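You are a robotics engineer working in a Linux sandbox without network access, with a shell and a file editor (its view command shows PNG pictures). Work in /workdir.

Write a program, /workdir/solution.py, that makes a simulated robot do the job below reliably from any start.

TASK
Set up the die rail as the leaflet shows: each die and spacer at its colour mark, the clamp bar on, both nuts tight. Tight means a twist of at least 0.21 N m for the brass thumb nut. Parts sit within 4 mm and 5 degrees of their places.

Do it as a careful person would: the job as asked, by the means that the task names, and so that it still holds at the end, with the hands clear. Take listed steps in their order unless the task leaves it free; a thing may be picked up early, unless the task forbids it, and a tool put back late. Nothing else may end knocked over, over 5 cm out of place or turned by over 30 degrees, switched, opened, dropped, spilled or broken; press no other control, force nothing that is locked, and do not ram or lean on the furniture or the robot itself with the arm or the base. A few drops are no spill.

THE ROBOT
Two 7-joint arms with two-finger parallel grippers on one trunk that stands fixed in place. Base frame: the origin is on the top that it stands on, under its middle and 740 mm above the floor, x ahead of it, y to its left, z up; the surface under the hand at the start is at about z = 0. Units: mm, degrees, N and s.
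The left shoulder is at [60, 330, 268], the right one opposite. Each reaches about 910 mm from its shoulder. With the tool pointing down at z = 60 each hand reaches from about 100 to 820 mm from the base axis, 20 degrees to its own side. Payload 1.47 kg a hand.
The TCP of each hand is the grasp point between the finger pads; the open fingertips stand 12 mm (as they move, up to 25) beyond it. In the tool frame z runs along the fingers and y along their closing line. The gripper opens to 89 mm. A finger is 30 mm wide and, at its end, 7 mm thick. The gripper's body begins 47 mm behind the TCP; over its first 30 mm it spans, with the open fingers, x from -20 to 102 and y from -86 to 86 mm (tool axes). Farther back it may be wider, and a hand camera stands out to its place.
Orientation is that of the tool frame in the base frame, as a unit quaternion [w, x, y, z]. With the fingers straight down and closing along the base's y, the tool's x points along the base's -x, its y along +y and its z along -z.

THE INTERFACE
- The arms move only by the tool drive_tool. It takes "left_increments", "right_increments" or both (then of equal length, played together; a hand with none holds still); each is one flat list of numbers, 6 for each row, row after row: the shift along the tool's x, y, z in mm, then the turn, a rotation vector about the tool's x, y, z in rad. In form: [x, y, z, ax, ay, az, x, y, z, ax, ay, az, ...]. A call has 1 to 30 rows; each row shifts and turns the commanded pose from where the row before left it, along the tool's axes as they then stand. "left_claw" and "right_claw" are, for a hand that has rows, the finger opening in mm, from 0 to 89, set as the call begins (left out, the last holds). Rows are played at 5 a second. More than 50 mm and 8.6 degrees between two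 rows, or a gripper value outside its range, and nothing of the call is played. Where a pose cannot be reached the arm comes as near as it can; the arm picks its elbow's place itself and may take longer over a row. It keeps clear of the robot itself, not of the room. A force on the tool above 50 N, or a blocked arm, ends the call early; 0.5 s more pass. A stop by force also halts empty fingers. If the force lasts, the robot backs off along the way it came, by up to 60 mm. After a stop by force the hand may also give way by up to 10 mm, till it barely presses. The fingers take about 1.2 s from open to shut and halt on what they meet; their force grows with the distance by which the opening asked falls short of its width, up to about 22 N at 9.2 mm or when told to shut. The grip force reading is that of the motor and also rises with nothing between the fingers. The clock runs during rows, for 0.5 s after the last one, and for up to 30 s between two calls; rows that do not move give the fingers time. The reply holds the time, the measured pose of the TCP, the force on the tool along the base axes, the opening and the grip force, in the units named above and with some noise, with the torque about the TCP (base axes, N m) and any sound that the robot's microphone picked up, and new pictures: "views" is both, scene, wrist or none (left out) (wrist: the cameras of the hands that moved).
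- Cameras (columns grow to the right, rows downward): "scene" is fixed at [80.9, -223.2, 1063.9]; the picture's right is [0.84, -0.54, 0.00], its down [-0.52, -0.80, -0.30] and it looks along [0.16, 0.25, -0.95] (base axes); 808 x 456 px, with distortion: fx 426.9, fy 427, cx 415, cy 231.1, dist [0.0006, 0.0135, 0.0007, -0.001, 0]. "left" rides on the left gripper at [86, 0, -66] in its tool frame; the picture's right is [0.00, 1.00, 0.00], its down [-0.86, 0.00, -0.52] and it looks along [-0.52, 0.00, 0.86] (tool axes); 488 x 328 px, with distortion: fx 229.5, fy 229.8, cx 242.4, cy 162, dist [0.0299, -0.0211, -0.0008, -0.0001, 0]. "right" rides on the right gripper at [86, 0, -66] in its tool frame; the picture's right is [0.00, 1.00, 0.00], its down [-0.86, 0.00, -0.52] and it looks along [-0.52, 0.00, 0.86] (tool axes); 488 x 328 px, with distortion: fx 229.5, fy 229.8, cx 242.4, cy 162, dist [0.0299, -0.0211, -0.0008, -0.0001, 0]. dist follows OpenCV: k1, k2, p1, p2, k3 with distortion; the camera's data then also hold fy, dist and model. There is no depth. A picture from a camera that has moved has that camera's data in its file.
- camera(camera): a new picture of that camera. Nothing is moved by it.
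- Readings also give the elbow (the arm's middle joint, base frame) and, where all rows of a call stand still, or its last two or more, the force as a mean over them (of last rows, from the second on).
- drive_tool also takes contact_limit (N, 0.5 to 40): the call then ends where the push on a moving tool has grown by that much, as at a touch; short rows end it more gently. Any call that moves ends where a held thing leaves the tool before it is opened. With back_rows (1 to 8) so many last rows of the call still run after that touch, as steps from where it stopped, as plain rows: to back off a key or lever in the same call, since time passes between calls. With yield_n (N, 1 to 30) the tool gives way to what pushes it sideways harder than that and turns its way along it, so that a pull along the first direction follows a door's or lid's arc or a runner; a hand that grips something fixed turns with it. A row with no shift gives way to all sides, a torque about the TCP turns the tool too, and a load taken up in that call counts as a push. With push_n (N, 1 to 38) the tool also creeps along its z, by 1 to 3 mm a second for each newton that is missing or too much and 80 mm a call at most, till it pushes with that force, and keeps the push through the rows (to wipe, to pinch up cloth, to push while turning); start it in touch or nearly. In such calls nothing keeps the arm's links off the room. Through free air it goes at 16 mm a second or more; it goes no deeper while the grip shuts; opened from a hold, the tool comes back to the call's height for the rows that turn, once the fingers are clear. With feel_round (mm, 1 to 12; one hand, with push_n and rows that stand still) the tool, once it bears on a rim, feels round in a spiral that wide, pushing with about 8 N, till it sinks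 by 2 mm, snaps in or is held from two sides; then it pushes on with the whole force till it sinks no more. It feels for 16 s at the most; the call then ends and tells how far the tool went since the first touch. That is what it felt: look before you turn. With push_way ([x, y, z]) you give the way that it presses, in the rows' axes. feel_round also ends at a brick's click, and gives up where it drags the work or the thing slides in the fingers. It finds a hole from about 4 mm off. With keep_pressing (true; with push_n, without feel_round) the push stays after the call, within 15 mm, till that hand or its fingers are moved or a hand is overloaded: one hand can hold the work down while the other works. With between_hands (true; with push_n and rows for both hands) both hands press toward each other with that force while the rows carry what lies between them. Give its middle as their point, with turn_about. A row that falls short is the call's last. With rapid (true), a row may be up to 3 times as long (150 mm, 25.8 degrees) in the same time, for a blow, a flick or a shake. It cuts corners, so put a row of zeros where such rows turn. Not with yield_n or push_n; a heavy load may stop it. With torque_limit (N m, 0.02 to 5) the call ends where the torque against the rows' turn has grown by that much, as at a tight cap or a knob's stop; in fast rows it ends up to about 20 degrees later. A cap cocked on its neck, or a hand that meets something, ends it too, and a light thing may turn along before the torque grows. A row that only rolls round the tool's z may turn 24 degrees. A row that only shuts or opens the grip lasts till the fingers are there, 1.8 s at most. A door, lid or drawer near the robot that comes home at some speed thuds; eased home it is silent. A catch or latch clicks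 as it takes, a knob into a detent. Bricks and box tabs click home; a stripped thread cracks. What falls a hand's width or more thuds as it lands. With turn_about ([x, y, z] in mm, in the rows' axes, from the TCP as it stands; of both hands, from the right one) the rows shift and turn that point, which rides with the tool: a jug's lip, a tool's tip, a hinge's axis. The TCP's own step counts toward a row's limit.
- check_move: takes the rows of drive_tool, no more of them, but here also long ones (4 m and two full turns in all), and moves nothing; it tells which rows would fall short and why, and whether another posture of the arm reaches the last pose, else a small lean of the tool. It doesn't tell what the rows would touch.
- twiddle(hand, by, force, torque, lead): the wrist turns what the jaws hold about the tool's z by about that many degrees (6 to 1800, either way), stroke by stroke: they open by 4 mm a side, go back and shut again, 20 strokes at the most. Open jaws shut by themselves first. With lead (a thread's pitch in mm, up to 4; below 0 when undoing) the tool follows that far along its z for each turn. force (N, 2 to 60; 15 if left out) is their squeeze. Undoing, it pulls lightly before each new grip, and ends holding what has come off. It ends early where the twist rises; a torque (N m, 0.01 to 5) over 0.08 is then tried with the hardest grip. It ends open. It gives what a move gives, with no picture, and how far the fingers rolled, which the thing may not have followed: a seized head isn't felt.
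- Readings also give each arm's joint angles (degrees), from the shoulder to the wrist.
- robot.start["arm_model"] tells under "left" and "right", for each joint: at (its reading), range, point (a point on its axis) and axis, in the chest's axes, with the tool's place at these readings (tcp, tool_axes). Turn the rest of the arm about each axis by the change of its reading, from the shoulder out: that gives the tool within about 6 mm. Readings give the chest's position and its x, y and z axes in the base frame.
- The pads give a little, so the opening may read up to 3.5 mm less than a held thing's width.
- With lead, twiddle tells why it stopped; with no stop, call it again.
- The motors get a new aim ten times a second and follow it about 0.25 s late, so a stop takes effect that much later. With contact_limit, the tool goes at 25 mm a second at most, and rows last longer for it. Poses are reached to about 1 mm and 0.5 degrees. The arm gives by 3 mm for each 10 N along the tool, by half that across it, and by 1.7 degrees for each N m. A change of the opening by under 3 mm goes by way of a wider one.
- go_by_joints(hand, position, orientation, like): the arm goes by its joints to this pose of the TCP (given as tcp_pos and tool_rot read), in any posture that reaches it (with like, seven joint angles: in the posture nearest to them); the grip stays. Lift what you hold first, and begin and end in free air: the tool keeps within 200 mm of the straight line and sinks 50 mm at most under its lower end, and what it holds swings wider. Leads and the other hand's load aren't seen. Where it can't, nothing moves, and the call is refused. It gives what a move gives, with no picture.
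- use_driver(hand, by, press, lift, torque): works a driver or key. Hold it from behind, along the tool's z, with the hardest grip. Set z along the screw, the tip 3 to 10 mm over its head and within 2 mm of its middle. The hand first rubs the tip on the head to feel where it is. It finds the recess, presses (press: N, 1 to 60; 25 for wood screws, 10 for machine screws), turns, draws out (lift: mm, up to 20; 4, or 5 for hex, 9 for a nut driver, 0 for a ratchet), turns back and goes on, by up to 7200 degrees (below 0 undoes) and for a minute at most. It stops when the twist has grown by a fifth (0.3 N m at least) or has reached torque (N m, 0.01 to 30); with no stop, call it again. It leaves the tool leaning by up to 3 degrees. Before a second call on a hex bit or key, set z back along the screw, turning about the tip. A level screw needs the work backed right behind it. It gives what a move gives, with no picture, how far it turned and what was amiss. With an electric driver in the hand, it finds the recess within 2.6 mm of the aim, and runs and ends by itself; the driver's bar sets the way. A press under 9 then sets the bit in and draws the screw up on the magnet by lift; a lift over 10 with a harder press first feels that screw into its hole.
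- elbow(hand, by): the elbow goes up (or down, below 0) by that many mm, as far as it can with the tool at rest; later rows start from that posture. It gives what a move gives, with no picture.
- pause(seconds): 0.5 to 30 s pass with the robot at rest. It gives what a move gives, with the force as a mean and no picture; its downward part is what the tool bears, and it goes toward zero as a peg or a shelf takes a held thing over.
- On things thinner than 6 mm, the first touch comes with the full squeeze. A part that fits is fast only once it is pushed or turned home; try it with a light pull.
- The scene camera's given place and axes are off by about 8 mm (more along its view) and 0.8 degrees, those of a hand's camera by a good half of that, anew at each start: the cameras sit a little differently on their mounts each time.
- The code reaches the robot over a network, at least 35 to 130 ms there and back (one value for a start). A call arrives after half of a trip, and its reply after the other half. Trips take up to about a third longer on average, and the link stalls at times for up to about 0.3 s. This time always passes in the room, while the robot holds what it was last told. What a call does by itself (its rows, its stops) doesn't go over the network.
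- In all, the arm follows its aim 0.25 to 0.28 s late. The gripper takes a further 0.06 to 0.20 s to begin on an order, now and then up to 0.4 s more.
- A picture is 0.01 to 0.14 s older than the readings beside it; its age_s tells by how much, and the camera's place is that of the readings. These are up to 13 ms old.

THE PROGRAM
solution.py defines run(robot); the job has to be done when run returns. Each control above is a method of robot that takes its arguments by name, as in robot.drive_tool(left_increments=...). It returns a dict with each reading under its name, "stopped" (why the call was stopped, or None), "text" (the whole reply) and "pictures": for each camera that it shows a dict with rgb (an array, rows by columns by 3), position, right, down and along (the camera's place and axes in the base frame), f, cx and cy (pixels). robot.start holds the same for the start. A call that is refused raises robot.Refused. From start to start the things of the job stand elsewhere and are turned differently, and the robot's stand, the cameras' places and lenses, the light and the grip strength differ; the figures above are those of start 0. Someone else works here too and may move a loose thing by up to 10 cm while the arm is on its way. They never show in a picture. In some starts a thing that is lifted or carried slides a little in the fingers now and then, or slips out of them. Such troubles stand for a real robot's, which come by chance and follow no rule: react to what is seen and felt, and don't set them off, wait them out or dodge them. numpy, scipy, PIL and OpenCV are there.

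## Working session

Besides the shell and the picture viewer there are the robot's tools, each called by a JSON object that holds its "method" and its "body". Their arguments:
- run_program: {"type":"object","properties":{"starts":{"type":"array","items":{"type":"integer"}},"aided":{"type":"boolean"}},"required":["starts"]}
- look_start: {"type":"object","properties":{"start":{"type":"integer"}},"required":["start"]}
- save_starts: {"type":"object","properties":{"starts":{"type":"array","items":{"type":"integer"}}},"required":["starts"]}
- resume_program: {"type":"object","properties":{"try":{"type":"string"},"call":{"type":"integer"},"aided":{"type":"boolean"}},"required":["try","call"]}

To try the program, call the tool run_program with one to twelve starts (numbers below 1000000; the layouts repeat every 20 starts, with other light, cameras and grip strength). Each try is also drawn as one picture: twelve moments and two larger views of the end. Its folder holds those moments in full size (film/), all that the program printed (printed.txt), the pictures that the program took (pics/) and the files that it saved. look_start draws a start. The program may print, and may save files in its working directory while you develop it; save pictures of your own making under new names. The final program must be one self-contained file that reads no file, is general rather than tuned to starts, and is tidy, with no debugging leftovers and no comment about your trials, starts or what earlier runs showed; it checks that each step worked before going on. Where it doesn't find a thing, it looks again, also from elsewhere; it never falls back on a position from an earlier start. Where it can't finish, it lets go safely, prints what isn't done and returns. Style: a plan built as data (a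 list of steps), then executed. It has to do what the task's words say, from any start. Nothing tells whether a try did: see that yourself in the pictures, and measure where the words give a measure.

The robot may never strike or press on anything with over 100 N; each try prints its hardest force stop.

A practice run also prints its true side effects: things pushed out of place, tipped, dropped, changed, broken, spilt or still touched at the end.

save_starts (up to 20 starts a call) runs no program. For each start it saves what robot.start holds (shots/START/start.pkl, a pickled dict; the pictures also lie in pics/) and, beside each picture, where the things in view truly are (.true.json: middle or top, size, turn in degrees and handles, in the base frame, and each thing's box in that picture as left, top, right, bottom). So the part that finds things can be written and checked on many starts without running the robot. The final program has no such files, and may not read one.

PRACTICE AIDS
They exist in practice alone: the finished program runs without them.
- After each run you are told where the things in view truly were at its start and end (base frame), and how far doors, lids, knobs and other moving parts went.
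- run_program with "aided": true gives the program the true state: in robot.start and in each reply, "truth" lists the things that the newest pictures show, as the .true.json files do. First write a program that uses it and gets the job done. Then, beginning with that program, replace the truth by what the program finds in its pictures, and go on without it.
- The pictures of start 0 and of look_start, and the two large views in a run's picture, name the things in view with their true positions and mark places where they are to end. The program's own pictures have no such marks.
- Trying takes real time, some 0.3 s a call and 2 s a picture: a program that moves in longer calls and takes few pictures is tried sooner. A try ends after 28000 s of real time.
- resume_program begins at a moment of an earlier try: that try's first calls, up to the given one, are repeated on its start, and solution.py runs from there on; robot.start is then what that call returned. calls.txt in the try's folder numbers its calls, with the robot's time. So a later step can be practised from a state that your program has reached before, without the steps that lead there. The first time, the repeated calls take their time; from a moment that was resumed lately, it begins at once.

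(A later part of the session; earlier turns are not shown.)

```bash
cd /workdir && ls -la . src runs view | head -100 && cat src/a_shapes.py
```

```text
.:
total 100
drwxr-xr-x  9 agent agent 4096 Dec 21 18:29 .
drwxr-xr-x 22 root  root  4096 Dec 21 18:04 ..
drwxr-xr-x  2 agent agent 4096 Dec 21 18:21 __pycache__
-rw-r--r--  1 agent agent  703 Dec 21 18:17 cal0.pkl
-rw-r--r--  1 agent agent  409 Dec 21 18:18 cal1.pkl
-rw-r--r--  1 agent agent  409 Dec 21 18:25 cal17.pkl
-rw-r--r--  1 agent agent 2197 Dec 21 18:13 dev.py
-rw-r--r--  1 agent agent 5455 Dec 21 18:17 geo.py
-rw-r--r--  1 agent agent 2594 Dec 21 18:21 kin.py
-rw-r--r--  1 agent agent  531 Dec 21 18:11 mont.py
drwxr-xr-x  2 agent agent 4096 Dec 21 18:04 pics
drwxr-xr-x  6 agent agent 4096 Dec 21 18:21 runs
drwxr-xr-x 22 agent agent 4096 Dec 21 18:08 shots
-rw-r--r--  1 agent agent 1397 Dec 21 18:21 solution.py
drwxr-xr-x  2 agent agent 4096 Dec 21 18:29 src
drwxr-xr-x  3 agent agent 4096 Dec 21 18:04 start0
-rw-r--r--  1 agent agent  363 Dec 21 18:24 t1.py
-rw-r--r--  1 agent agent 1080 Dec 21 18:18 t2.py
-rw-r--r--  1 agent agent 2242 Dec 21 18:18 t3.py
-rw-r--r--  1 agent agent 2661 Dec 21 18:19 t4.py
-rw-r--r--  1 agent agent 5887 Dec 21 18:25 t5.py
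-rw-r--r--  1 agent agent 1197 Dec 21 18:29 t6.py
drwxr-xr-x  2 agent agent 4096 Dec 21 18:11 view

runs:
total 24
drwxr-xr-x 6 agent agent 4096 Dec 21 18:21 .
drwxr-xr-x 9 agent agent 4096 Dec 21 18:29 ..
drwxr-xr-x 3 agent agent 4096 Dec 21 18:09 002_start1
drwxr-xr-x 4 agent agent 4096 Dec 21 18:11 003_start0
drwxr-xr-x 4 agent agent 4096 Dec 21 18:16 004_start0
drwxr-xr-x 4 agent agent 4096 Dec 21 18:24 005_start17

src:
total 24
drwxr-xr-x 2 agent agent  4096 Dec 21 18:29 .
drwxr-xr-x 9 agent agent  4096 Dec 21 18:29 ..
-rw-r--r-- 1 agent agent 14058 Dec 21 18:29 a_shapes.py

view:
total 15632
drwxr-xr-x 2 agent agent    4096 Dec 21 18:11 .
drwxr-xr-x 9 agent agent    4096 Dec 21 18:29 ..
-rw-r--r-- 1 agent agent 1797359 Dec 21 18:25 a.png
-rw-r--r-- 1 agent agent 1107375 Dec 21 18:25 b.png
-rw-r--r-- 1 agent agent 1956232 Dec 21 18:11 c.png
-rw-r--r-- 1 agent agent 1475813 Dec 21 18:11 d.png
-rw-r--r-- 1 agent agent 1934243 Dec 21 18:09 sc0.png
-rw-r--r-- 1 agent agent 1974165 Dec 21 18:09 sc1.png
-rw-r--r-- 1 agent agent 1847148 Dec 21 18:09 sc2.png
-rw-r--r-- 1 agent agent 1970979 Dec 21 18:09 sc3.png
-rw-r--r-- 1 agent agent 1919068 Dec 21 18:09 sc4.png
"""Set up the die rail: seat six dies and two spacers, lay the clamp bar on, tighten both nuts.

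The hand cameras are calibrated on the rail's colour marks. Every thing is then found by matching
its known shape in several pictures, and grips and paths are checked against those shapes.
Units are mm, degrees and N; a pose is a 4 x 4 matrix in the base frame.
"""
import itertools
from dataclasses import dataclass
from functools import cached_property, lru_cache

import cv2
import numpy as np
from numpy.linalg import inv, norm
from scipy.optimize import least_squares
from scipy.spatial.transform import Rotation


class Trouble(Exception):
    """A step did not work as planned; it may be tried again."""


# ---------------------------------------------------------------- poses

X, Y, Z = np.eye(3)


def frame(axes=np.eye(3), origin=(0, 0, 0)):
    axes, origin = np.asarray(axes, float), np.asarray(origin, float)
    pose = np.zeros(np.broadcast_shapes(axes.shape[:-2], origin.shape[:-1]) + (4, 4))
    pose[..., :3, :3], pose[..., :3, 3], pose[..., 3, 3] = axes, origin, 1
    return pose


def shift(*origin):
    return frame(origin=origin if len(origin) == 3 else origin[0])


def turn(axis, degrees):
    return frame(Rotation.from_rotvec(np.radians(degrees)[..., None] * axis).as_matrix())


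def apply(pose, points):
    return points @ np.swapaxes(pose[..., :3, :3], -1, -2) + (
        pose[..., None, :3, 3] if np.ndim(points) > 1 else pose[..., :3, 3])


def unit(vectors):
    return vectors / (norm(vectors, axis=-1, keepdims=True) + 1e-12)


def twist(pose):
    """The rotation vector of a pose, in degrees."""
    return np.degrees(Rotation.from_matrix(pose[..., :3, :3]).as_rotvec())


def nudge(pose, steps, pivot):
    """The pose turned about a point by steps[:3] (degrees) and shifted by steps[3:]."""
    axes = Rotation.from_rotvec(np.radians(steps[..., :3])).as_matrix()
    return frame(axes, pivot + steps[..., 3:] - axes @ pivot) @ pose


def heading(pose):
    return np.degrees(np.arctan2(pose[1, 0], pose[0, 0]))


def lean(pose):
    """The angle between a pose's z axis and the vertical, in degrees."""
    return np.degrees(np.arccos(np.clip(pose[..., 2, 2], -1, 1)))


def grid(*axes):
    return np.stack(np.meshgrid(*axes, indexing="ij"), -1).reshape(-1, len(axes)).astype(float)


# ---------------------------------------------------------------- shapes

class Solid:
    """A convex outline drawn out along an axis. A thin one is a label on another solid."""

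    def __init__(self, outline, low, high, material, axis=2):
        outline = np.array(outline, float)
        order = np.argsort([a for a in range(3) if a != axis] + [axis])
        self.rims = [np.c_[outline, np.full(len(outline), h)][:, order] for h in (low, high)]
        self.corners = np.vstack(self.rims)
        self.middle = self.corners.mean(0)
        self.axis = np.eye(3)[axis]
        walls = unit(np.cross(np.roll(self.rims[0], -1, 0) - self.rims[0], self.axis))
        walls *= np.sign(walls[0] @ (self.rims[0][0] - self.middle))
        self.normals = np.vstack([walls, -self.axis, self.axis])
        self.offsets = (self.normals @ self.corners.T).max(1)
        self.material = material
        self.thin = np.ptp(self.corners, axis=0).min() < 0.5

    def depth(self, points):
        return (self.offsets - points @ self.normals.T).min(-1)

    def edges(self):
        """Each edge's two ends and the normals of the faces that meet there."""
        count = len(self.rims[0])
        for i in range(count):
            yield self.rims[0][i], self.rims[1][i], self.normals[i - 1 if i else count - 1], self.normals[i]
            for side, rim in enumerate(self.rims):
                yield rim[i], rim[(i + 1) % count], self.normals[i], self.normals[count + side]

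    def faces(self):
        for normal, offset in zip(self.normals, self.offsets):
            yield self.corners[abs(self.corners @ normal - offset) < 1e-6], normal


def box(x0, x1, y0, y1, z0, z1, material):
    return Solid([(x0, y0), (x1, y0), (x1, y1), (x0, y1)], z0, z1, material)


def peg(x, y, radius, z0, z1, material, sides=12):
    angles = np.arange(sides) * 2 * np.pi / sides
    return Solid(np.c_[x + radius * np.cos(angles), y + radius * np.sin(angles)], z0, z1, material)


class Bodies:
    """Solids at their poses, gathered for distance and sight tests."""

    def __init__(self, placed):
        self.placed = [(solid, pose) for solid, pose in placed if not solid.thin]
        self.planes, self.bounds = [], np.zeros((len(self.placed), 2, 3))
        for i, (solid, pose) in enumerate(self.placed):
            normals = solid.normals @ pose[:3, :3].T
            self.planes.append(np.c_[normals, solid.offsets + normals @ pose[:3, 3]])
            corners = apply(pose, solid.corners)
            self.bounds[i] = corners.min(0), corners.max(0)

    def distance(self, points, radii=0.0, cap=40.0):
        """How far each ball is from the nearest solid, up to the cap."""
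        flat = points.reshape(-1, 3)
        radii = np.broadcast_to(radii, points.shape[:-1]).ravel()
        result = np.full(len(flat), cap)
        reach = radii + cap
        low, high = flat.min(0) - reach.max(), flat.max(0) + reach.max()
        x, y, z = np.ascontiguousarray(flat.T)
        for i in np.flatnonzero((self.bounds[:, 0] < high).all(1) & (self.bounds[:, 1] > low).all(1)):
            (x0, y0, z0), (x1, y1, z1) = self.bounds[i]
            outside = np.sqrt((x - x.clip(x0, x1)) ** 2 + (y - y.clip(y0, y1)) ** 2 + (z - z.clip(z0, z1)) ** 2)
            near = np.flatnonzero(outside < reach)
            gap = (self.planes[i][:, :3] @ flat[near].T - self.planes[i][:, 3:]).max(0)
            gap = np.where(gap > 0, np.maximum(gap, outside[near]), gap)
            result[near] = np.minimum(result[near], gap - radii[near])
        return result.reshape(points.shape[:-1])

    def hide(self, points, eye):
        """Which points cannot be seen from the eye."""
        if not self.planes:
            return np.zeros(len(points), bool)
        planes = np.vstack(self.planes)
        starts = np.cumsum([0] + [len(p) for p in self.planes[:-1]])
        slope = planes[:, :3] @ (eye - points).T + 1e-9
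        crossing = (planes[:, 3:] - 0.3 - planes[:, :3] @ points.T) / slope
        enter = np.maximum.reduceat(np.where(slope < 0, crossing, 0), starts)
        leave = np.minimum.reduceat(np.where(slope > 0, crossing, 1), starts)
        return (np.maximum(enter, 0) < leave).any(0)


class Shape:
    """A rigid shape with points sampled on its faces and along its edges."""

    def __init__(self, solids, spacing, rests=()):
        self.solids, self.spacing = solids, spacing
        self.bodies = Bodies((solid, np.eye(4)) for solid in solids)
        self.corners = np.vstack([solid.corners for solid in solids])
        self.middle = (self.corners.min(0) + self.corners.max(0)) / 2
        self.radius = norm(self.corners - self.middle, axis=1).max()
        self.rests = [self.grounded(rest) for rest in rests]

    def grounded(self, attitude):
        """The pose with this attitude that stands on the table, its middle over the origin."""
        return shift(*-apply(attitude, self.middle)[:2], -apply(attitude, self.corners)[:, 2].min()) @ attitude

    @cached_property
    def skin(self):
        """Points, normals, areas and materials of the outer faces."""
        rows, materials = [], []
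        for solid in self.solids:
            for corners, normal in solid.faces():
                first = unit(corners[1] - corners[0])
                axes = np.array([first, np.cross(normal, first)])
                low, size = (corners @ axes.T).min(0), np.ptp(corners @ axes.T, axis=0)
                if size.min() < 0.5:
                    continue
                counts = np.maximum(1, np.round(size / self.spacing)).astype(int)
                cells = low + grid(*[(np.arange(n) + 0.5) / n for n in counts]) * size
                points = cells @ axes + normal * (corners[0] @ normal)
                keep = solid.depth(points) > -1e-6
                for other in self.solids:
                    keep &= other.depth(points + 0.05 * normal) < 0
                rows += [np.r_[point, normal, np.prod(size / counts)] for point in points[keep]]
                materials += [solid.material] * int(keep.sum())
        rows = np.array(rows)
        return rows[:, :3], rows[:, 3:6], rows[:, 6], np.array(materials)

    @cached_property
    def outline(self):
        """Points, directions, the two face normals and lengths of the pieces of real edges."""
        rows = []
        for solid in self.solids:
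            for start, end, one, two in solid.edges():
                length = norm(end - start)
                if length < 0.5:
                    continue
                count = max(1, round(length / (0.7 * self.spacing)))
                points = start + np.outer((np.arange(count) + 0.5) / count, end - start)
                filled = sum(self.bodies.distance(points + 0.1 * unit(a * one + b * two)) < 0
                             for a in (-1, 1) for b in (-1, 1))
                keep = filled == 0 if solid.thin else filled % 2 == 1
                rows += [np.r_[point, (end - start) / length, one, two, length / count] for point in points[keep]]
        rows = np.array(rows)
        return rows[:, :3], rows[:, 3:6], rows[:, 6:9], rows[:, 9:12], rows[:, 12]

    def seen_edges(self, eye):
        """Which edge pieces show from an eye in the shape's frame; blunt ones only at the outline."""
        points, _, one, two, _ = self.outline
        sharp = (one * two).sum(1) < 0.75
        rim = ((eye - points) * one).sum(1) * ((eye - points) * two).sum(1) < 0
        return (sharp | rim) & ~self.bodies.hide(points, eye)


BODY, FLANGE, SHOULDER = 12.0, 20.0, 18.0       # a die's half widths, and the height of its flange's top
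DIE_TOP, SPACER_TOP = 52.0, 40.0
NUT_TOP, NUT_HEAD, NUT_FLATS = 22.0, 10.0, 29.0
BAR_TOP, KNOB_TOP, KNOB = 7.0, 43.0, 8.8
SEAT, WALL, STUD_TOP = 24.0, 32.0, 50.0         # heights on the rail
STOP, STUD_X, STUD_Y, MARK_Y = 153.4, 187.0, -27.0, -52.7

ROW = [("blue", 60), ("white", 25), ("black", 30), ("red", 50),
       ("green", 35), ("black", 30), ("yellow", 30), ("purple", 40)]
MARKS = [sum(length + 0.25 for _, length in ROW[:i]) + ROW[i][1] / 2 - 150.875 for i in range(len(ROW))]


@lru_cache(None)
def die_shape(colour, length):
    """A die or, if black, a spacer: x along the rail, z up from the foot of its tang."""
    half = length / 2
    metal = "black" if colour == "black" else "steel"
    solids = [Solid([(-5, 0), (5, 0), (6.7, 2.5), (6.7, 10), (-6.7, 10), (-6.7, 2.5)], -half, half, metal, 0),
              box(-half, half, -FLANGE, FLANGE, 10, SHOULDER, metal)]
    if colour == "black":
        solids.append(box(-half, half, -BODY, BODY, SHOULDER, SPACER_TOP, metal))
    else:
        solids.append(box(-half, half, -BODY, BODY, SHOULDER, 44, metal))
        for s in (-1, 1):
            solids += [Solid([(0, 44), (s * BODY, 44), (s * BODY, DIE_TOP), (s * 8, DIE_TOP)], -half, half, metal, 0),
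                       box(2 - half, half - 2, s * BODY, s * (BODY + 0.2), 26, 48, colour),
                       box(1.5 - half, half - 1.5, s * 13, s * 19.2, SHOULDER, SHOULDER + 0.2, colour)]
    side = 110.0 if colour == "black" else 103.2
    return Shape(solids, 5.0, [np.eye(4), turn(X, 33.7), turn(X, side), turn(Y, 90.0), turn(X, 180.0)])


NUT = Shape([peg(0, 0, 7.2, 0, NUT_HEAD, "brass"), peg(0, 0, 15, NUT_HEAD, NUT_TOP, "brass"),
             peg(0, 0, 4.2, NUT_TOP, NUT_TOP + 0.1, "brass")], 3.5,
            [np.eye(4)] + [turn(X, angle) @ turn(Z, 15.0) for angle in (53.0, 90.0, 180.0)])
BAR = Shape([box(-203, 203, -12, 12, 0, BAR_TOP, "steel"), peg(0, 0, KNOB, BAR_TOP, KNOB_TOP, "red", 16)]
            + [peg(s * STUD_X, 0, 4.8, BAR_TOP, BAR_TOP + 0.1, "any") for s in (-1, 1)], 7.0, [np.eye(4)])
RAIL = Shape([box(-210, 210, -65.3, 30, 0, 12, "rail"), box(-210, 210, -65.3, -7.8, 12, SEAT, "rail"),
              box(-210, 210, 7.8, 30, 12, SEAT, "rail"), box(-210, 210, -40, -21.5, SEAT, WALL, "rail")]
             + [solid for s in (-1, 1) for solid in (
                 box(s * STOP, s * 210, -7.8, 7.8, 12, SEAT, "rail"), box(s * STOP, s * 210, -21.5, 30, SEAT, 31, "rail"),
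                 box(s * 210, s * 232, -29, -6, 0, 4, "rail"), peg(s * 221, -17.6, 5, 4, 7, "steel"),
                 peg(s * STUD_X, STUD_Y, 4, WALL, STUD_TOP, "steel"))]
             + [box(x - length / 2 + 0.8, x + length / 2 - 0.8, MARK_Y - 10.1, MARK_Y + 10.1, SEAT, SEAT + 0.2,
                    "any" if colour == "black" else colour) for (colour, length), x in zip(ROW, MARKS)], 6.0)
BLOCK = Shape([box(-36, 36, -140, 140, 0, 9, "wood")] + [box(-36, 36, low, high, 9, 20, "wood") for low, high in (
    (-140, -120), (-105, -45), (-30, 30), (45, 105), (120, 140))], 12.0)
REST = Shape([box(-130, 130, -51, -7, 0, 6, "wood"), box(-60, 60, -7, 51, 0, 6, "wood")]
             + [solid for s in (-1, 1) for solid in (
                 box(s * 102, s * 118, -51, -7, 6, 14, "wood"), peg(s * 35, 29, 3, 6, 15, "wood"))], 10.0)
LEAFLET = Shape([Solid([(3, 0), (0, 2), (184, 264), (187, 262)], -210, 210, "paper", 0),
                 Solid([(3, 0), (187, 262), (187, 0)], -165, 165, "any", 0)], 20.0)
MAST = Shape([peg(0, 0, 52, 0, 60, "robot"), box(-125, 55, -35, 35, 60, 105, "robot"),
              Solid([(40, 105), (-25, 105), (-275, 900), (-215, 900)], -28, 28, "robot", 1)], 20.0)
TABLE = box(-3000, 3000, -3000, 3000, -500, 0, "mat")


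@dataclass(eq=False)
class Thing:
    name: str
    shape: Shape
    colour: str = ""            # the material that gives it away
    pose: np.ndarray = None     # None while its place is not known
    fitted: bool = False        # it is at its place on the rail

    @property
    def middle(self):
        return apply(self.pose, self.shape.middle)


def placed(things):
    return [(solid, thing.pose) for thing in things if thing.pose is not None for solid in thing.shape.solids]
```

```bash
cd /workdir && cat dev.py kin.py geo.py mont.py solution.py
```

```text
import numpy as np, pickle, os, sys, time
from scipy.spatial.transform import Rotation as Rot
DOWN=np.diag([-1.,1,-1])
def pose(r,h):
    q=r[h+'_tool_rot']
    return np.array(r[h+'_tcp_pos'],float), Rot.from_quat([q[1],q[2],q[3],q[0]]).as_matrix()
def Rz(a): return Rot.from_euler('z',a,degrees=True).as_matrix()
def Ry(a): return Rot.from_euler('y',a,degrees=True).as_matrix()
def Rx(a): return Rot.from_euler('x',a,degrees=True).as_matrix()
def ori(yaw=0,pitch=0,roll=0):
    return Rz(yaw)@Ry(-pitch)@Rx(roll)@DOWN
CAMP=np.array([86.6,0,-66.2]); ALONG=np.array([-0.5165,0,0.8563])
class Dev:
    def __init__(s,robot):
        s.robot=robot; s.r=robot.start; s.shots=[]; s.log=open('log.txt','w')
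    def p(s,*a): print(*a,file=s.log,flush=True)
    def drive(s,h,rows,claw=None,**kw):
        kw[h+'_increments']=[float(v) for v in np.ravel(rows)]
        if claw is not None: kw[h+'_claw']=float(claw)
        s.r=s.robot.drive_tool(**kw); return s.r
    def go(s,h,p,R,claw=None,step=40,still=1,**kw):
        p=np.array(p,float)
        p0,R0=pose(s.r,h)
        rv=Rot.from_matrix(R0.T@R).as_rotvec()
        n=int(max(1,np.ceil(np.linalg.norm(p-p0)/step),np.ceil(np.degrees(np.linalg.norm(rv))/8)))
        rows=[];Rc=R0
        for i in range(n):
            rows.append(list(Rc.T@(p-p0)/n)+list(rv/n)); Rc=Rc@Rot.from_rotvec(rv/n).as_matrix()
        rows+=[[0]*6]*still
        for i in range(0,len(rows),30):
            r=s.drive(h,rows[i:i+30],claw,**kw)
            if r['stopped']: break
        p1,R1=pose(r,h)
        s.p(r['t'],h,p.round(1),(p1-p).round(1),np.degrees(Rot.from_matrix(R.T@R1).as_rotvec()).round(2),r['stopped'],r[h+'_joint angles'],r[h+'_ft_force'],r[h+'_grip_width'])
        return r
    def snap(s,h,tag='',who=None):
        r=s.robot.camera(camera=h)
        s.shots.append(dict(tag=tag,cam=h,pic=r['pictures'][h],read={k:v for k,v in s.r.items() if k not in('pictures','arm_model')},truth=r.get('truth')))
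        pickle.dump(s.shots,open('shots.pkl','wb'))
    def look(s,h,tgt,dist,yaw,pitch,tag='',roll=0):
        R=ori(yaw,pitch,roll)
        d=R@(Ry(6)@ALONG)
        c=np.array(tgt,float)-d*dist
        s.go(h,c-R@CAMP,R,still=2); s.snap(h,tag)
from dev import *
def axrot(a,q):
    K=np.array([[0,-a[2],a[1]],[a[2],0,-a[0]],[-a[1],a[0],0]]); q=np.radians(q)[...,None,None]
    return np.eye(3)+np.sin(q)*K+(1-np.cos(q))*(K@K)
class Kin:
    def __init__(s,start,h):
        m=start['arm_model'][h]; s.at=np.array(m['at']); s.rng=np.array(m['range'])
        s.pt=np.array(m['point'])+start['chest position']; s.ax=np.array(m['axis']); s.ax/=np.linalg.norm(s.ax,axis=1)[:,None]
        s.tcp=np.array(m['tcp'])+start['chest position']; s.R=Rot.from_matrix(np.array(m['tool_axes']).T).as_matrix()
    def fk(s,q):
        q=np.array(q,float); R=np.eye(3); t=np.zeros(3); P=[];A=[]
        for i in range(7):
            P.append(R@s.pt[i]+t); A.append(R@s.ax[i]); r=axrot(s.ax[i],q[i]-s.at[i])
            t=R@(s.pt[i]-r@s.pt[i])+t; R=R@r
        return R@s.tcp+t,R@s.R,np.array(P),np.array(A)
    def ik(s,p,R,q0,pull=.3):
        q=np.array(q0,float)
        for it in range(60):
            p1,R1,P,A=s.fk(q); e=np.r_[p-p1,200*Rot.from_matrix(R@R1.T).as_rotvec()]
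            J=np.vstack([np.cross(A,p1-P).T,200*A.T])*np.pi/180
            Ji=J.T@np.linalg.inv(J@J.T+.05*np.eye(6)); z=np.zeros(7); z[2]=-pull*q[2]*(it<45)
            dq=Ji@e+z-Ji@(J@z); q+=dq*min(1,20/abs(dq).max())
        return q,np.linalg.norm(e)
    def nominal(s,p,R):
        sg=s.ax[0][2]; az=np.degrees(np.arctan2(*(p-s.pt[0])[1::-1])); q=np.array([sg*az,0,0,120,0,60,0.])
        _,R1,_,_=s.fk(q); D=R1.T@R; q[6]=np.degrees(np.arctan2(D[1,0]-D[0,1],D[0,0]+D[1,1]))*np.sign(s.ax[6]@s.R[:,2])
        q,e=s.ik(p,R,q); q[6]=(q[6]+180)%360-180
        return q,e
def quat(R):
    q=Rot.from_matrix(R).as_quat(); return [float(v) for v in q[[3,0,1,2]]]
class Dev2(Dev):
    def __init__(s,robot):
        super().__init__(robot); s.kin={h:Kin(robot.start,h) for h in('left','right')}
    def jgo(s,h,p,R):
        p=np.array(p,float); q,e=s.kin[h].nominal(p,R); t0=time.time()
        try: r=s.robot.go_by_joints(hand=h,position=[float(v) for v in p],orientation=quat(R),like=[float(v) for v in q])
        except s.robot.Refused as x: s.p('REFUSED',h,p,q.round(),x); return
        s.r=r; p1,R1=pose(r,h); pf=s.kin[h].fk(r[h+'_joint angles'])[0]
        s.p(r['t'],'J',h,p.round(),(p1-p).round(1),np.degrees(Rot.from_matrix(R.T@R1).as_rotvec()).round(1),r['stopped'],q.round(),np.round(r[h+'_joint angles']),(pf-p1).round(1),round(time.time()-t0,1))
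        return r
    def jlook(s,h,tgt,dist,yaw,pitch,tag='',roll=0):
        R=ori(yaw,pitch,roll); d=R@(Ry(6)@ALONG); c=np.array(tgt,float)-d*dist
        if s.jgo(h,c-R@CAMP,R): s.drive(h,[0]*6); s.snap(h,tag)
from dev import *
import cv2
from scipy.optimize import least_squares
def rotv(v): return Rot.from_rotvec(v).as_matrix()
def campose(s,cal,src='cam'):
    c=s['pic']
    if src=='cam':
        Rc=Rot.from_matrix(np.array([c['right'],c['down'],c['along']]).T).as_matrix(); pc=np.array(c['position'])
    else:
        p,R=pose(s['read'],s['cam']); pc=p+R@[86.4,0,-66.1]; Rc=R@np.array([[0,-.8561,-.5168],[1,0,0],[0,-.5168,.8561]])
    return Rc@rotv(np.radians(cal[:3])), pc+Rc@cal[3:6]
def proj(s,cal,P,src='cam'):
    c=s['pic']; Rc,pc=campose(s,cal,src)
    Q=(P-pc)@Rc; z=np.maximum(Q[:,2],1); x=Q[:,0]/z;y=Q[:,1]/z
    k1,k2,p1,p2,k3=c['dist'];r2=np.minimum(x*x+y*y,2.5);g=1+k1*r2+k2*r2*r2
    e=cal[6:9] if len(cal)>6 else (0,0,0)
    return np.c_[(c['f']+e[0])*(x*g+2*p1*x*y+p2*(r2+2*x*x))+c['cx']+e[1],(c['fy']+e[0])*(y*g+p1*(r2+2*y*y)+2*p2*x*y)+c['cy']+e[2]]
def ray(s,cal,uv):
    c=s['pic']; Rc,pc=campose(s,cal)
    K=np.array([[c['f'],0,c['cx']],[0,c['fy'],c['cy']],[0,0,1]])
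    n=cv2.undistortPoints(np.array(uv,float).reshape(-1,1,2),K,np.array(c['dist'])).reshape(-1,2)
    return pc,np.c_[n,np.ones(len(n))]@Rc.T
FM=np.zeros((328,488),np.uint8)
cv2.fillPoly(FM,[np.array([[0,328],[0,290],[60,270],[122,196],[145,196],[180,240],[165,300],[150,328]]),np.array([[488,328],[488,290],[435,265],[380,196],[350,196],[335,240],[360,300],[380,328]])],1)
def search(s,uv,nrm,k):
    im=s.setdefault('im',cv2.GaussianBlur(s['pic']['rgb'].astype(np.float32),(0,0),.5))
    o=np.arange(-k-1,k+1.01,.25); t=np.c_[-nrm[:,1],nrm[:,0]]
    prof=0
    for a in(-1,0,1):
        q=(uv+a*t)[:,None]+o[None,:,None]*nrm[:,None]
        prof=prof+cv2.remap(im,q[...,0].astype(np.float32),q[...,1].astype(np.float32),cv2.INTER_CUBIC)/3
    g=np.linalg.norm(prof[:,4:]-prof[:,:-4],axis=2); oo=o[2:-2]
    pk=(g[:,1:-1]>=g[:,2:])&(g[:,1:-1]>g[:,:-2])
    sc=np.where(pk,g[:,1:-1]*np.exp(-.5*(oo[1:-1]/k)**2),0); j=sc.argmax(1)+1; i=np.arange(len(j))
    a,b,c=g[i,j-1],g[i,j],g[i,j+1]
    d=oo[j]+.25*.5*(a-c)/np.minimum(a-2*b+c,-1e-6)
    return d,np.where(sc.max(1)>0,b,0)
def hidden(P,eye,solids):
    h=np.zeros(len(P),bool); D=eye-P; D/=np.linalg.norm(D,axis=1)[:,None]
    for N,d in solids:
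        num=(d-.25)[None]-P@N.T; den=D@N.T
        with np.errstate(all='ignore'): t=num/den
        lo=np.where(den<0,t,-np.inf).max(1); hi=np.where(den>0,t,np.inf).min(1)
        h|=(np.maximum(lo,0)<hi)
    return h
def box(x0,x1,y0,y1,z0,z1):
    return np.array([[1,0,0],[-1,0,0],[0,1,0],[0,-1,0],[0,0,1],[0,0,-1.]]),np.array([x1,-x0,y1,-y0,z1,-z0])
def fit(S,model,par,free,ks=(8,5,3,2,2),src='cam',step=3,verbose=True,fm=True):
    """model(par)->(R,t,segments[n,2,3],solids); par has c0..c8"""
    par=dict(par)
    cal=lambda p:np.array([p.get('c%d'%i,0) for i in range(9)])
    for k in ks:
        R,t,E,sol=model(par); E=np.array(E,float)
        n=np.maximum(1,(np.linalg.norm(E[:,1]-E[:,0],axis=1)/step).astype(int))
        ei=np.repeat(np.arange(len(E)),n); fr=np.concatenate([(np.arange(m)+1)/(m+1) for m in n])
        obs=[]
        for s in S:
            Pl=E[ei,0]+fr[:,None]*(E[ei,1]-E[ei,0]); T=E[ei,1]-E[ei,0]; T/=np.linalg.norm(T,axis=1)[:,None]
            P=Pl@R.T+t; uv=proj(s,cal(par),P,src); tt=proj(s,cal(par),P+T@R.T*.1,src)-uv; tt/=np.linalg.norm(tt,axis=1)[:,None]+1e-12
            Rc,pc=campose(s,cal(par),src)
            ok=(uv>4).all(1)&(uv<[483,323]).all(1)&~hidden(Pl,R.T@(pc-t),sol)&((P-pc)@Rc[:,2]>30)
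            if fm: ok[ok]=FM[uv[ok,1].astype(int),uv[ok,0].astype(int)]==0
            if ok.sum()==0: continue
            nr=np.c_[-tt[ok,1],tt[ok,0]]; d,g=search(s,uv[ok],nr,k); m=g>4
            obs.append((s,np.flatnonzero(ok)[m],(uv[ok]+d[:,None]*nr)[m],nr[m],np.minimum(1,g[m]/25)**.5))
        def res(x,split=False):
            p=dict(par); p.update(zip(free,x)); R,t,E,_=model(p); E=np.array(E,float)
            P=(E[ei,0]+fr[:,None]*(E[ei,1]-E[ei,0]))@R.T+t
            r=[((proj(s,cal(p),P[i],src)-q)*nr).sum(1)*w for s,i,q,nr,w in obs]
            return r if split else np.concatenate(r+[(x-x0)*.05])
        x0=np.array([par.get(f,0) for f in free],float)
        o=least_squares(res,x0,loss='soft_l1' if k>2 else 'cauchy',f_scale=.15*k,max_nfev=15); par.update(zip(free,o.x))
    if verbose:
        print(' '.join('%s=%.2f'%(f,par[f]) for f in free)); print('med',np.median(np.abs(o.fun)).round(3),[round(float(np.median(np.abs(r))),2) for r in res(o.x,True) if len(r)])
    return par
def draw(s,model,par,sc=4,crop=None):
    cal=np.array([par.get('c%d'%i,0) for i in range(9)])
    R,t,E,sol=model(par); E=np.array(E,float)
    n=np.maximum(1,(np.linalg.norm(E[:,1]-E[:,0],axis=1)/1.5).astype(int))
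    ei=np.repeat(np.arange(len(E)),n); fr=np.concatenate([(np.arange(m)+.5)/m for m in n])
    Pl=E[ei,0]+fr[:,None]*(E[ei,1]-E[ei,0]); Rc,pc=campose(s,cal)
    Pl=Pl[~hidden(Pl,R.T@(pc-t),sol)]
    uv=proj(s,cal,Pl@R.T+t)
    im=cv2.resize(s['pic']['rgb'][...,::-1],None,fx=sc,fy=sc,interpolation=cv2.INTER_CUBIC)
    im=(255*(im/255.)**.7).astype(np.uint8)
    for u in uv:
        if abs(u).max()<1000: cv2.circle(im,tuple(((u+.5)*sc-.5).round().astype(int)),1,(0,0,255),-1)
    if crop:
        c=np.clip(uv.mean(0),crop/2,np.array([488,328])-crop/2); a=((c-crop/2)*sc).astype(int); im=im[a[1]:a[1]+crop*sc,a[0]:a[0]+crop*sc]
    return np.ascontiguousarray(im[::-1,::-1])
def rect(x0,x1,y0,y1,z):
    c=[(x0,y0,z),(x1,y0,z),(x1,y1,z),(x0,y1,z)]
    return [(c[i],c[(i+1)%4]) for i in range(4)]
import sys, cv2, numpy as np
def mont(out, files, cols=2, scale=1.0, rot=True):
    ims=[]
    for f in files:
        im=cv2.imread(f) if isinstance(f,str) else f
        if rot: im=im[::-1,::-1]
        ims.append(cv2.resize(im,None,fx=scale,fy=scale,interpolation=cv2.INTER_CUBIC))
    while len(ims)%cols: ims.append(np.zeros_like(ims[0]))
    cv2.imwrite(out,np.vstack([np.hstack(ims[i:i+cols]) for i in range(0,len(ims),cols)]))
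if __name__=='__main__':
    mont(sys.argv[1],sys.argv[4:],int(sys.argv[2]),float(sys.argv[3]))
import sys; sys.path.insert(0,'/workdir')
from kin import *
def run(robot):
    d=Dev2(robot); h='right'
    r=d.jgo('left',[300,450,300.],ori(180)); d.p(r['text'][-300:])
    c=np.array([280,90,24.])
    for y,yaw,pitch,dist in ((0,0,-20,300),(-100,0,10,200),(100,0,-20,180),(80,90,0,200),(-150,90,0,170),(-100,135,0,200),(-100,180,0,200),(0,-90,0,220),(-150,-90,0,170),(-150,-45,0,170)):
        d.jlook(h,c+[0,y,0],dist,yaw,pitch,'rail')
    for yaw,pitch in ((-45,0),(0,15),(0,-25),(90,10)): d.jlook(h,[474,0,11],150,yaw,pitch,'nut')
    for yaw,pitch in ((90,0),(0,0),(0,-20)): d.jlook(h,[490,130,11],160,yaw,pitch,'nut2')
    for yaw,pitch in ((0,0),(90,10)): d.jlook(h,[406,88,30],170,yaw,pitch,'bar')
    for yaw,pitch in ((90,10),(0,0),(-90,0)): d.jlook(h,[406,-90,30],160,yaw,pitch,'barend')
    d.jlook(h,[500,-130,30],350,45,10,'leaf')
    d.jlook(h,[600,-150,100],300,90,25,'leaf')
    d.jlook(h,[385,-215,20],280,90,-10,'block')
    d.jgo(h,[330,-150,200],ori(90,58))
    for w in (89,50,24,0):
        d.jgo('left',[330,60,200],ori(90)); d.drive('left',[0]*6*6,claw=w); d.snap(h,'grip%d'%w); d.snap('left','own%d'%w)
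    d.jgo('left',[330,60,200],ori(180)); d.drive('left',[0]*6*6,claw=24); d.snap(h,'gripside')
    d.jgo('left',[330,200,130],ori(180)); d.drive('left',[0]*6); d.snap(h,'gripside')
    d.jgo('left',[330,200,130],ori(90)); d.drive('left',[0]*6); d.snap(h,'gripfar')
```

```bash
cd /workdir && ls runs/005_start17/pics | head -50; ls start0/pics; python3 - <<'E'
import pickle,numpy as np
for S in (0,4,19):
    import json,glob
    T={}
    for f in glob.glob(f'shots/{S}/pics/*.true.json'):
        j=json.load(open(f))
        if S==0 and 'scene' in f: print(type(j), (j if isinstance(j,list) else j)[:2] if isinstance(j,list) else {k:(v[:2] if isinstance(v,list) else v) for k,v in j.items()})
s=pickle.load(open('shots/0/start.pkl','rb'))
print(s.keys()); print(s['arm_model']['left'])
E
```

```text
000_left.json
000_left.png
000_right.json
000_right.png
000_scene.json
000_scene.png
005_right.json
005_right.png
008_right.json
008_right.png
012_right.json
012_right.png
016_right.json
016_right.png
019_right.json
019_right.png
023_right.json
023_right.png
026_right.json
026_right.png
030_right.json
030_right.png
033_right.json
033_right.png
037_right.json
037_right.png
040_right.json
040_right.png
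043_right.json
043_right.png
047_right.json
047_right.png
051_right.json
051_right.png
054_right.json
054_right.png
058_right.json
058_right.png
062_right.json
062_right.png
066_right.json
066_right.png
069_right.json
069_right.png
073_right.json
073_right.png
076_right.json
076_right.png
080_right.json
080_right.png
000_left.json
000_left.png
000_right.json
000_right.png
000_scene.json
000_scene.png
<class 'dict'> {'time_s': 0.0, 'things': [{'name': 'green-marked die', 'centre': [136.0, 125.0, 26.0], 'size': [35.0, 40.0, 52.0], 'yaw': 169.0, 'tilt': 0, 'foot_top_z': [0.0, 52.0], 'box': [349, 218, 367, 238]}, {'name': 'gap spacer', 'centre': [302.0, 349.0, 30.0], 'size': [30.0, 40.0, 40.0], 'yaw': -94.0, 'tilt': 0, 'foot_top_z': [10.0, 50.0], 'box': [361, 121, 379, 140]}]}
dict_keys(['stopped', 'text', 't', 'left_tcp_pos', 'left_tool_rot', 'left_ft_force', 'left_torque', 'left_grip_width', 'left_grip_force', 'left_joint angles', 'left_elbow', 'right_tcp_pos', 'right_tool_rot', 'right_ft_force', 'right_torque', 'right_grip_width', 'right_grip_force', 'right_joint angles', 'right_elbow', 'chest position', 'chest axes', 'pictures', 'arm_model'])
{'at': [48.83, -16.2, -10.95, 121.43, -3.17, 74.51, -140.85], 'range': [[-175.0, 175.0], [-116.0, 118.0], [-175.0, 175.0], [-3.0, 181.0], [-175.0, 175.0], [-95.0, 178.0], [-175.0, 175.0]], 'point': [[60.0, 330.0, 0.0], [60.0, 330.0, 0.0], [6.2, 391.5, 281.4], [46.3, 360.8, 295.8], [321.0, 142.7, 278.9], [321.0, 142.7, 278.9], [379.9, 94.7, 181.9]], 'axis': [[0.0, 0.0, -1.0], [0.7528, 0.6583, 0.0], [0.1836, -0.21, -0.9603], [0.619, 0.7836, -0.053], [-0.7473, 0.6084, 0.2671], [0.6314, 0.7754, 0.0003], [-0.0002, -0.0003, 1.0]], 'slides': [False, False, False, False, False, False, False], 'tcp': [379.9, 94.8, 32.1], 'tool_axes': [[-1.0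, 0.0001, -0.0002], [0.0001, 1.0, 0.0003], [0.0002, 0.0003, -1.0]]}
```

View /workdir/start0/pics/000_scene.png

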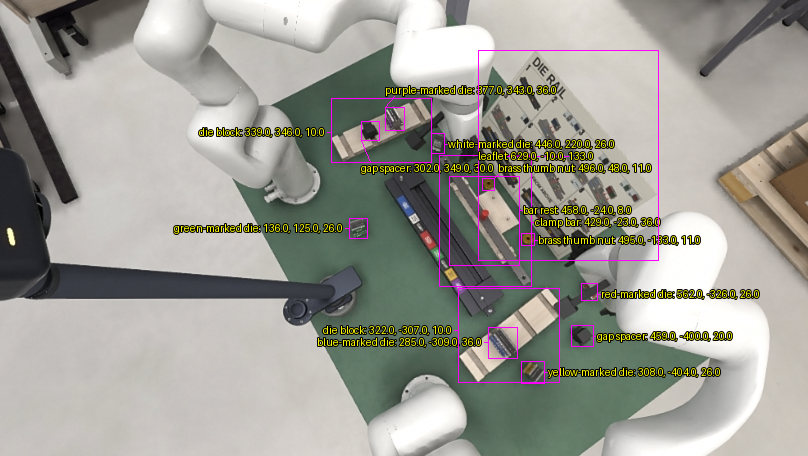

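```bash
cd /workdir && cat > lay.py <<'E'
import json,glob,numpy as np
def truth(S):
    T=[]
    for f in sorted(glob.glob(f'/workdir/shots/{S}/pics/*.true.json')):
        for t in json.load(open(f))['things']:
            if not any(u['name']==t['name'] and np.linalg.norm(np.subtract(u['centre'],t['centre']))<3 for u in T): T.append(t)
    return T
E
python3 - <<'E'
import sys; sys.path.insert(0,'/workdir')
from lay import *
import pickle
for S in range(20):
    s=pickle.load(open(f'/workdir/shots/{S}/start.pkl','rb'))
    T=truth(S)
    names=set(t['name'] for t in T)
    print(S,'L',np.round(s['left_tcp_pos']),'R',np.round(s['right_tcp_pos']),[ (t['centre'][:2],t['yaw']) for t in T if t['name']=='leaflet'],len(T))
print(set(t['name'] for S in range(20) for t in truth(S)))
E
python3 mont.py view/a.png 3 1.0 runs/005_start17/pics/005_right.png runs/005_start17/pics/016_right.png runs/005_start17/pics/040_right.png runs/005_start17/pics/054_right.png runs/005_start17/pics/069_right.png runs/005_start17/pics/080_right.png
```

```text
0 L [380.  95. 300.] R [ 403. -286.  364.] [([629.0, -10.0], -90.0)] 15
1 L [380. 264. 331.] R [ 438. -150.  270.] [([622.0, 42.0], -91.0)] 15
2 L [442. 428. 326.] R [384. -79. 309.] [([623.0, 57.0], -91.0)] 15
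3 L [429. 432. 267.] R [384. -75. 326.] [([629.0, 90.0], -90.0)] 15
4 L [387.  59. 321.] R [ 373. -274.  365.] [([633.0, -107.0], -91.0)] 15
5 L [424. 186. 296.] R [ 394. -243.  309.] [([629.0, -3.0], -90.0)] 15
6 L [363. 148. 340.] R [ 421. -191.  294.] [([580.0, 32.0], -88.0)] 15
7 L [356. 164. 332.] R [ 432. -165.  280.] [([629.0, -10.0], -90.0)] 15
8 L [385.  72. 353.] R [ 418. -332.  268.] [([629.0, -60.0], -90.0)] 15
9 L [463.  -6. 326.] R [  68. -731.  365.] [([582.0, -127.0], -89.0)] 14
10 L [461. 270. 257.] R [ 445. -127.  289.] [([609.0, 2.0], -90.0)] 15
11 L [463.  -4. 350.] R [ 330. -374.  360.] [([629.0, -210.0], -90.0)] 15
12 L [401. 231. 305.] R [ 378. -103.  316.] [([629.0, 90.0], -90.0)] 15
13 L [426. 180. 286.] R [ 392. -245.  336.] [([636.0, -16.0], -91.0)] 15
14 L [400. 233. 269.] R [383. -80. 310.] [([579.0, 40.0], -90.0)] 15
15 L [442. 137. 277.] R [ 365. -142.  341.] [([631.0, -48.0], -90.0)] 15
16 L [385. 370. 281.] R [462. -29. 310.] [([635.0, 72.0], -89.0)] 15
17 L [420. 194. 265.] R [ 368. -132.  344.] [([638.0, -17.0], -90.0)] 15
18 L [335. 202. 344.] R [383. -82. 298.] [([623.0, 133.0], -91.0)] 15
19 L [362. 149. 334.] R [ 439. -147.  270.] [([586.0, 15.0], -90.0)] 15
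{'brass thumb nut', 'gap spacer', 'green-marked die', 'white-marked die', 'purple-marked die', 'leaflet', 'blue-marked die', 'red-marked die', 'yellow-marked die', 'clamp bar', 'bar rest', 'die block'}
```

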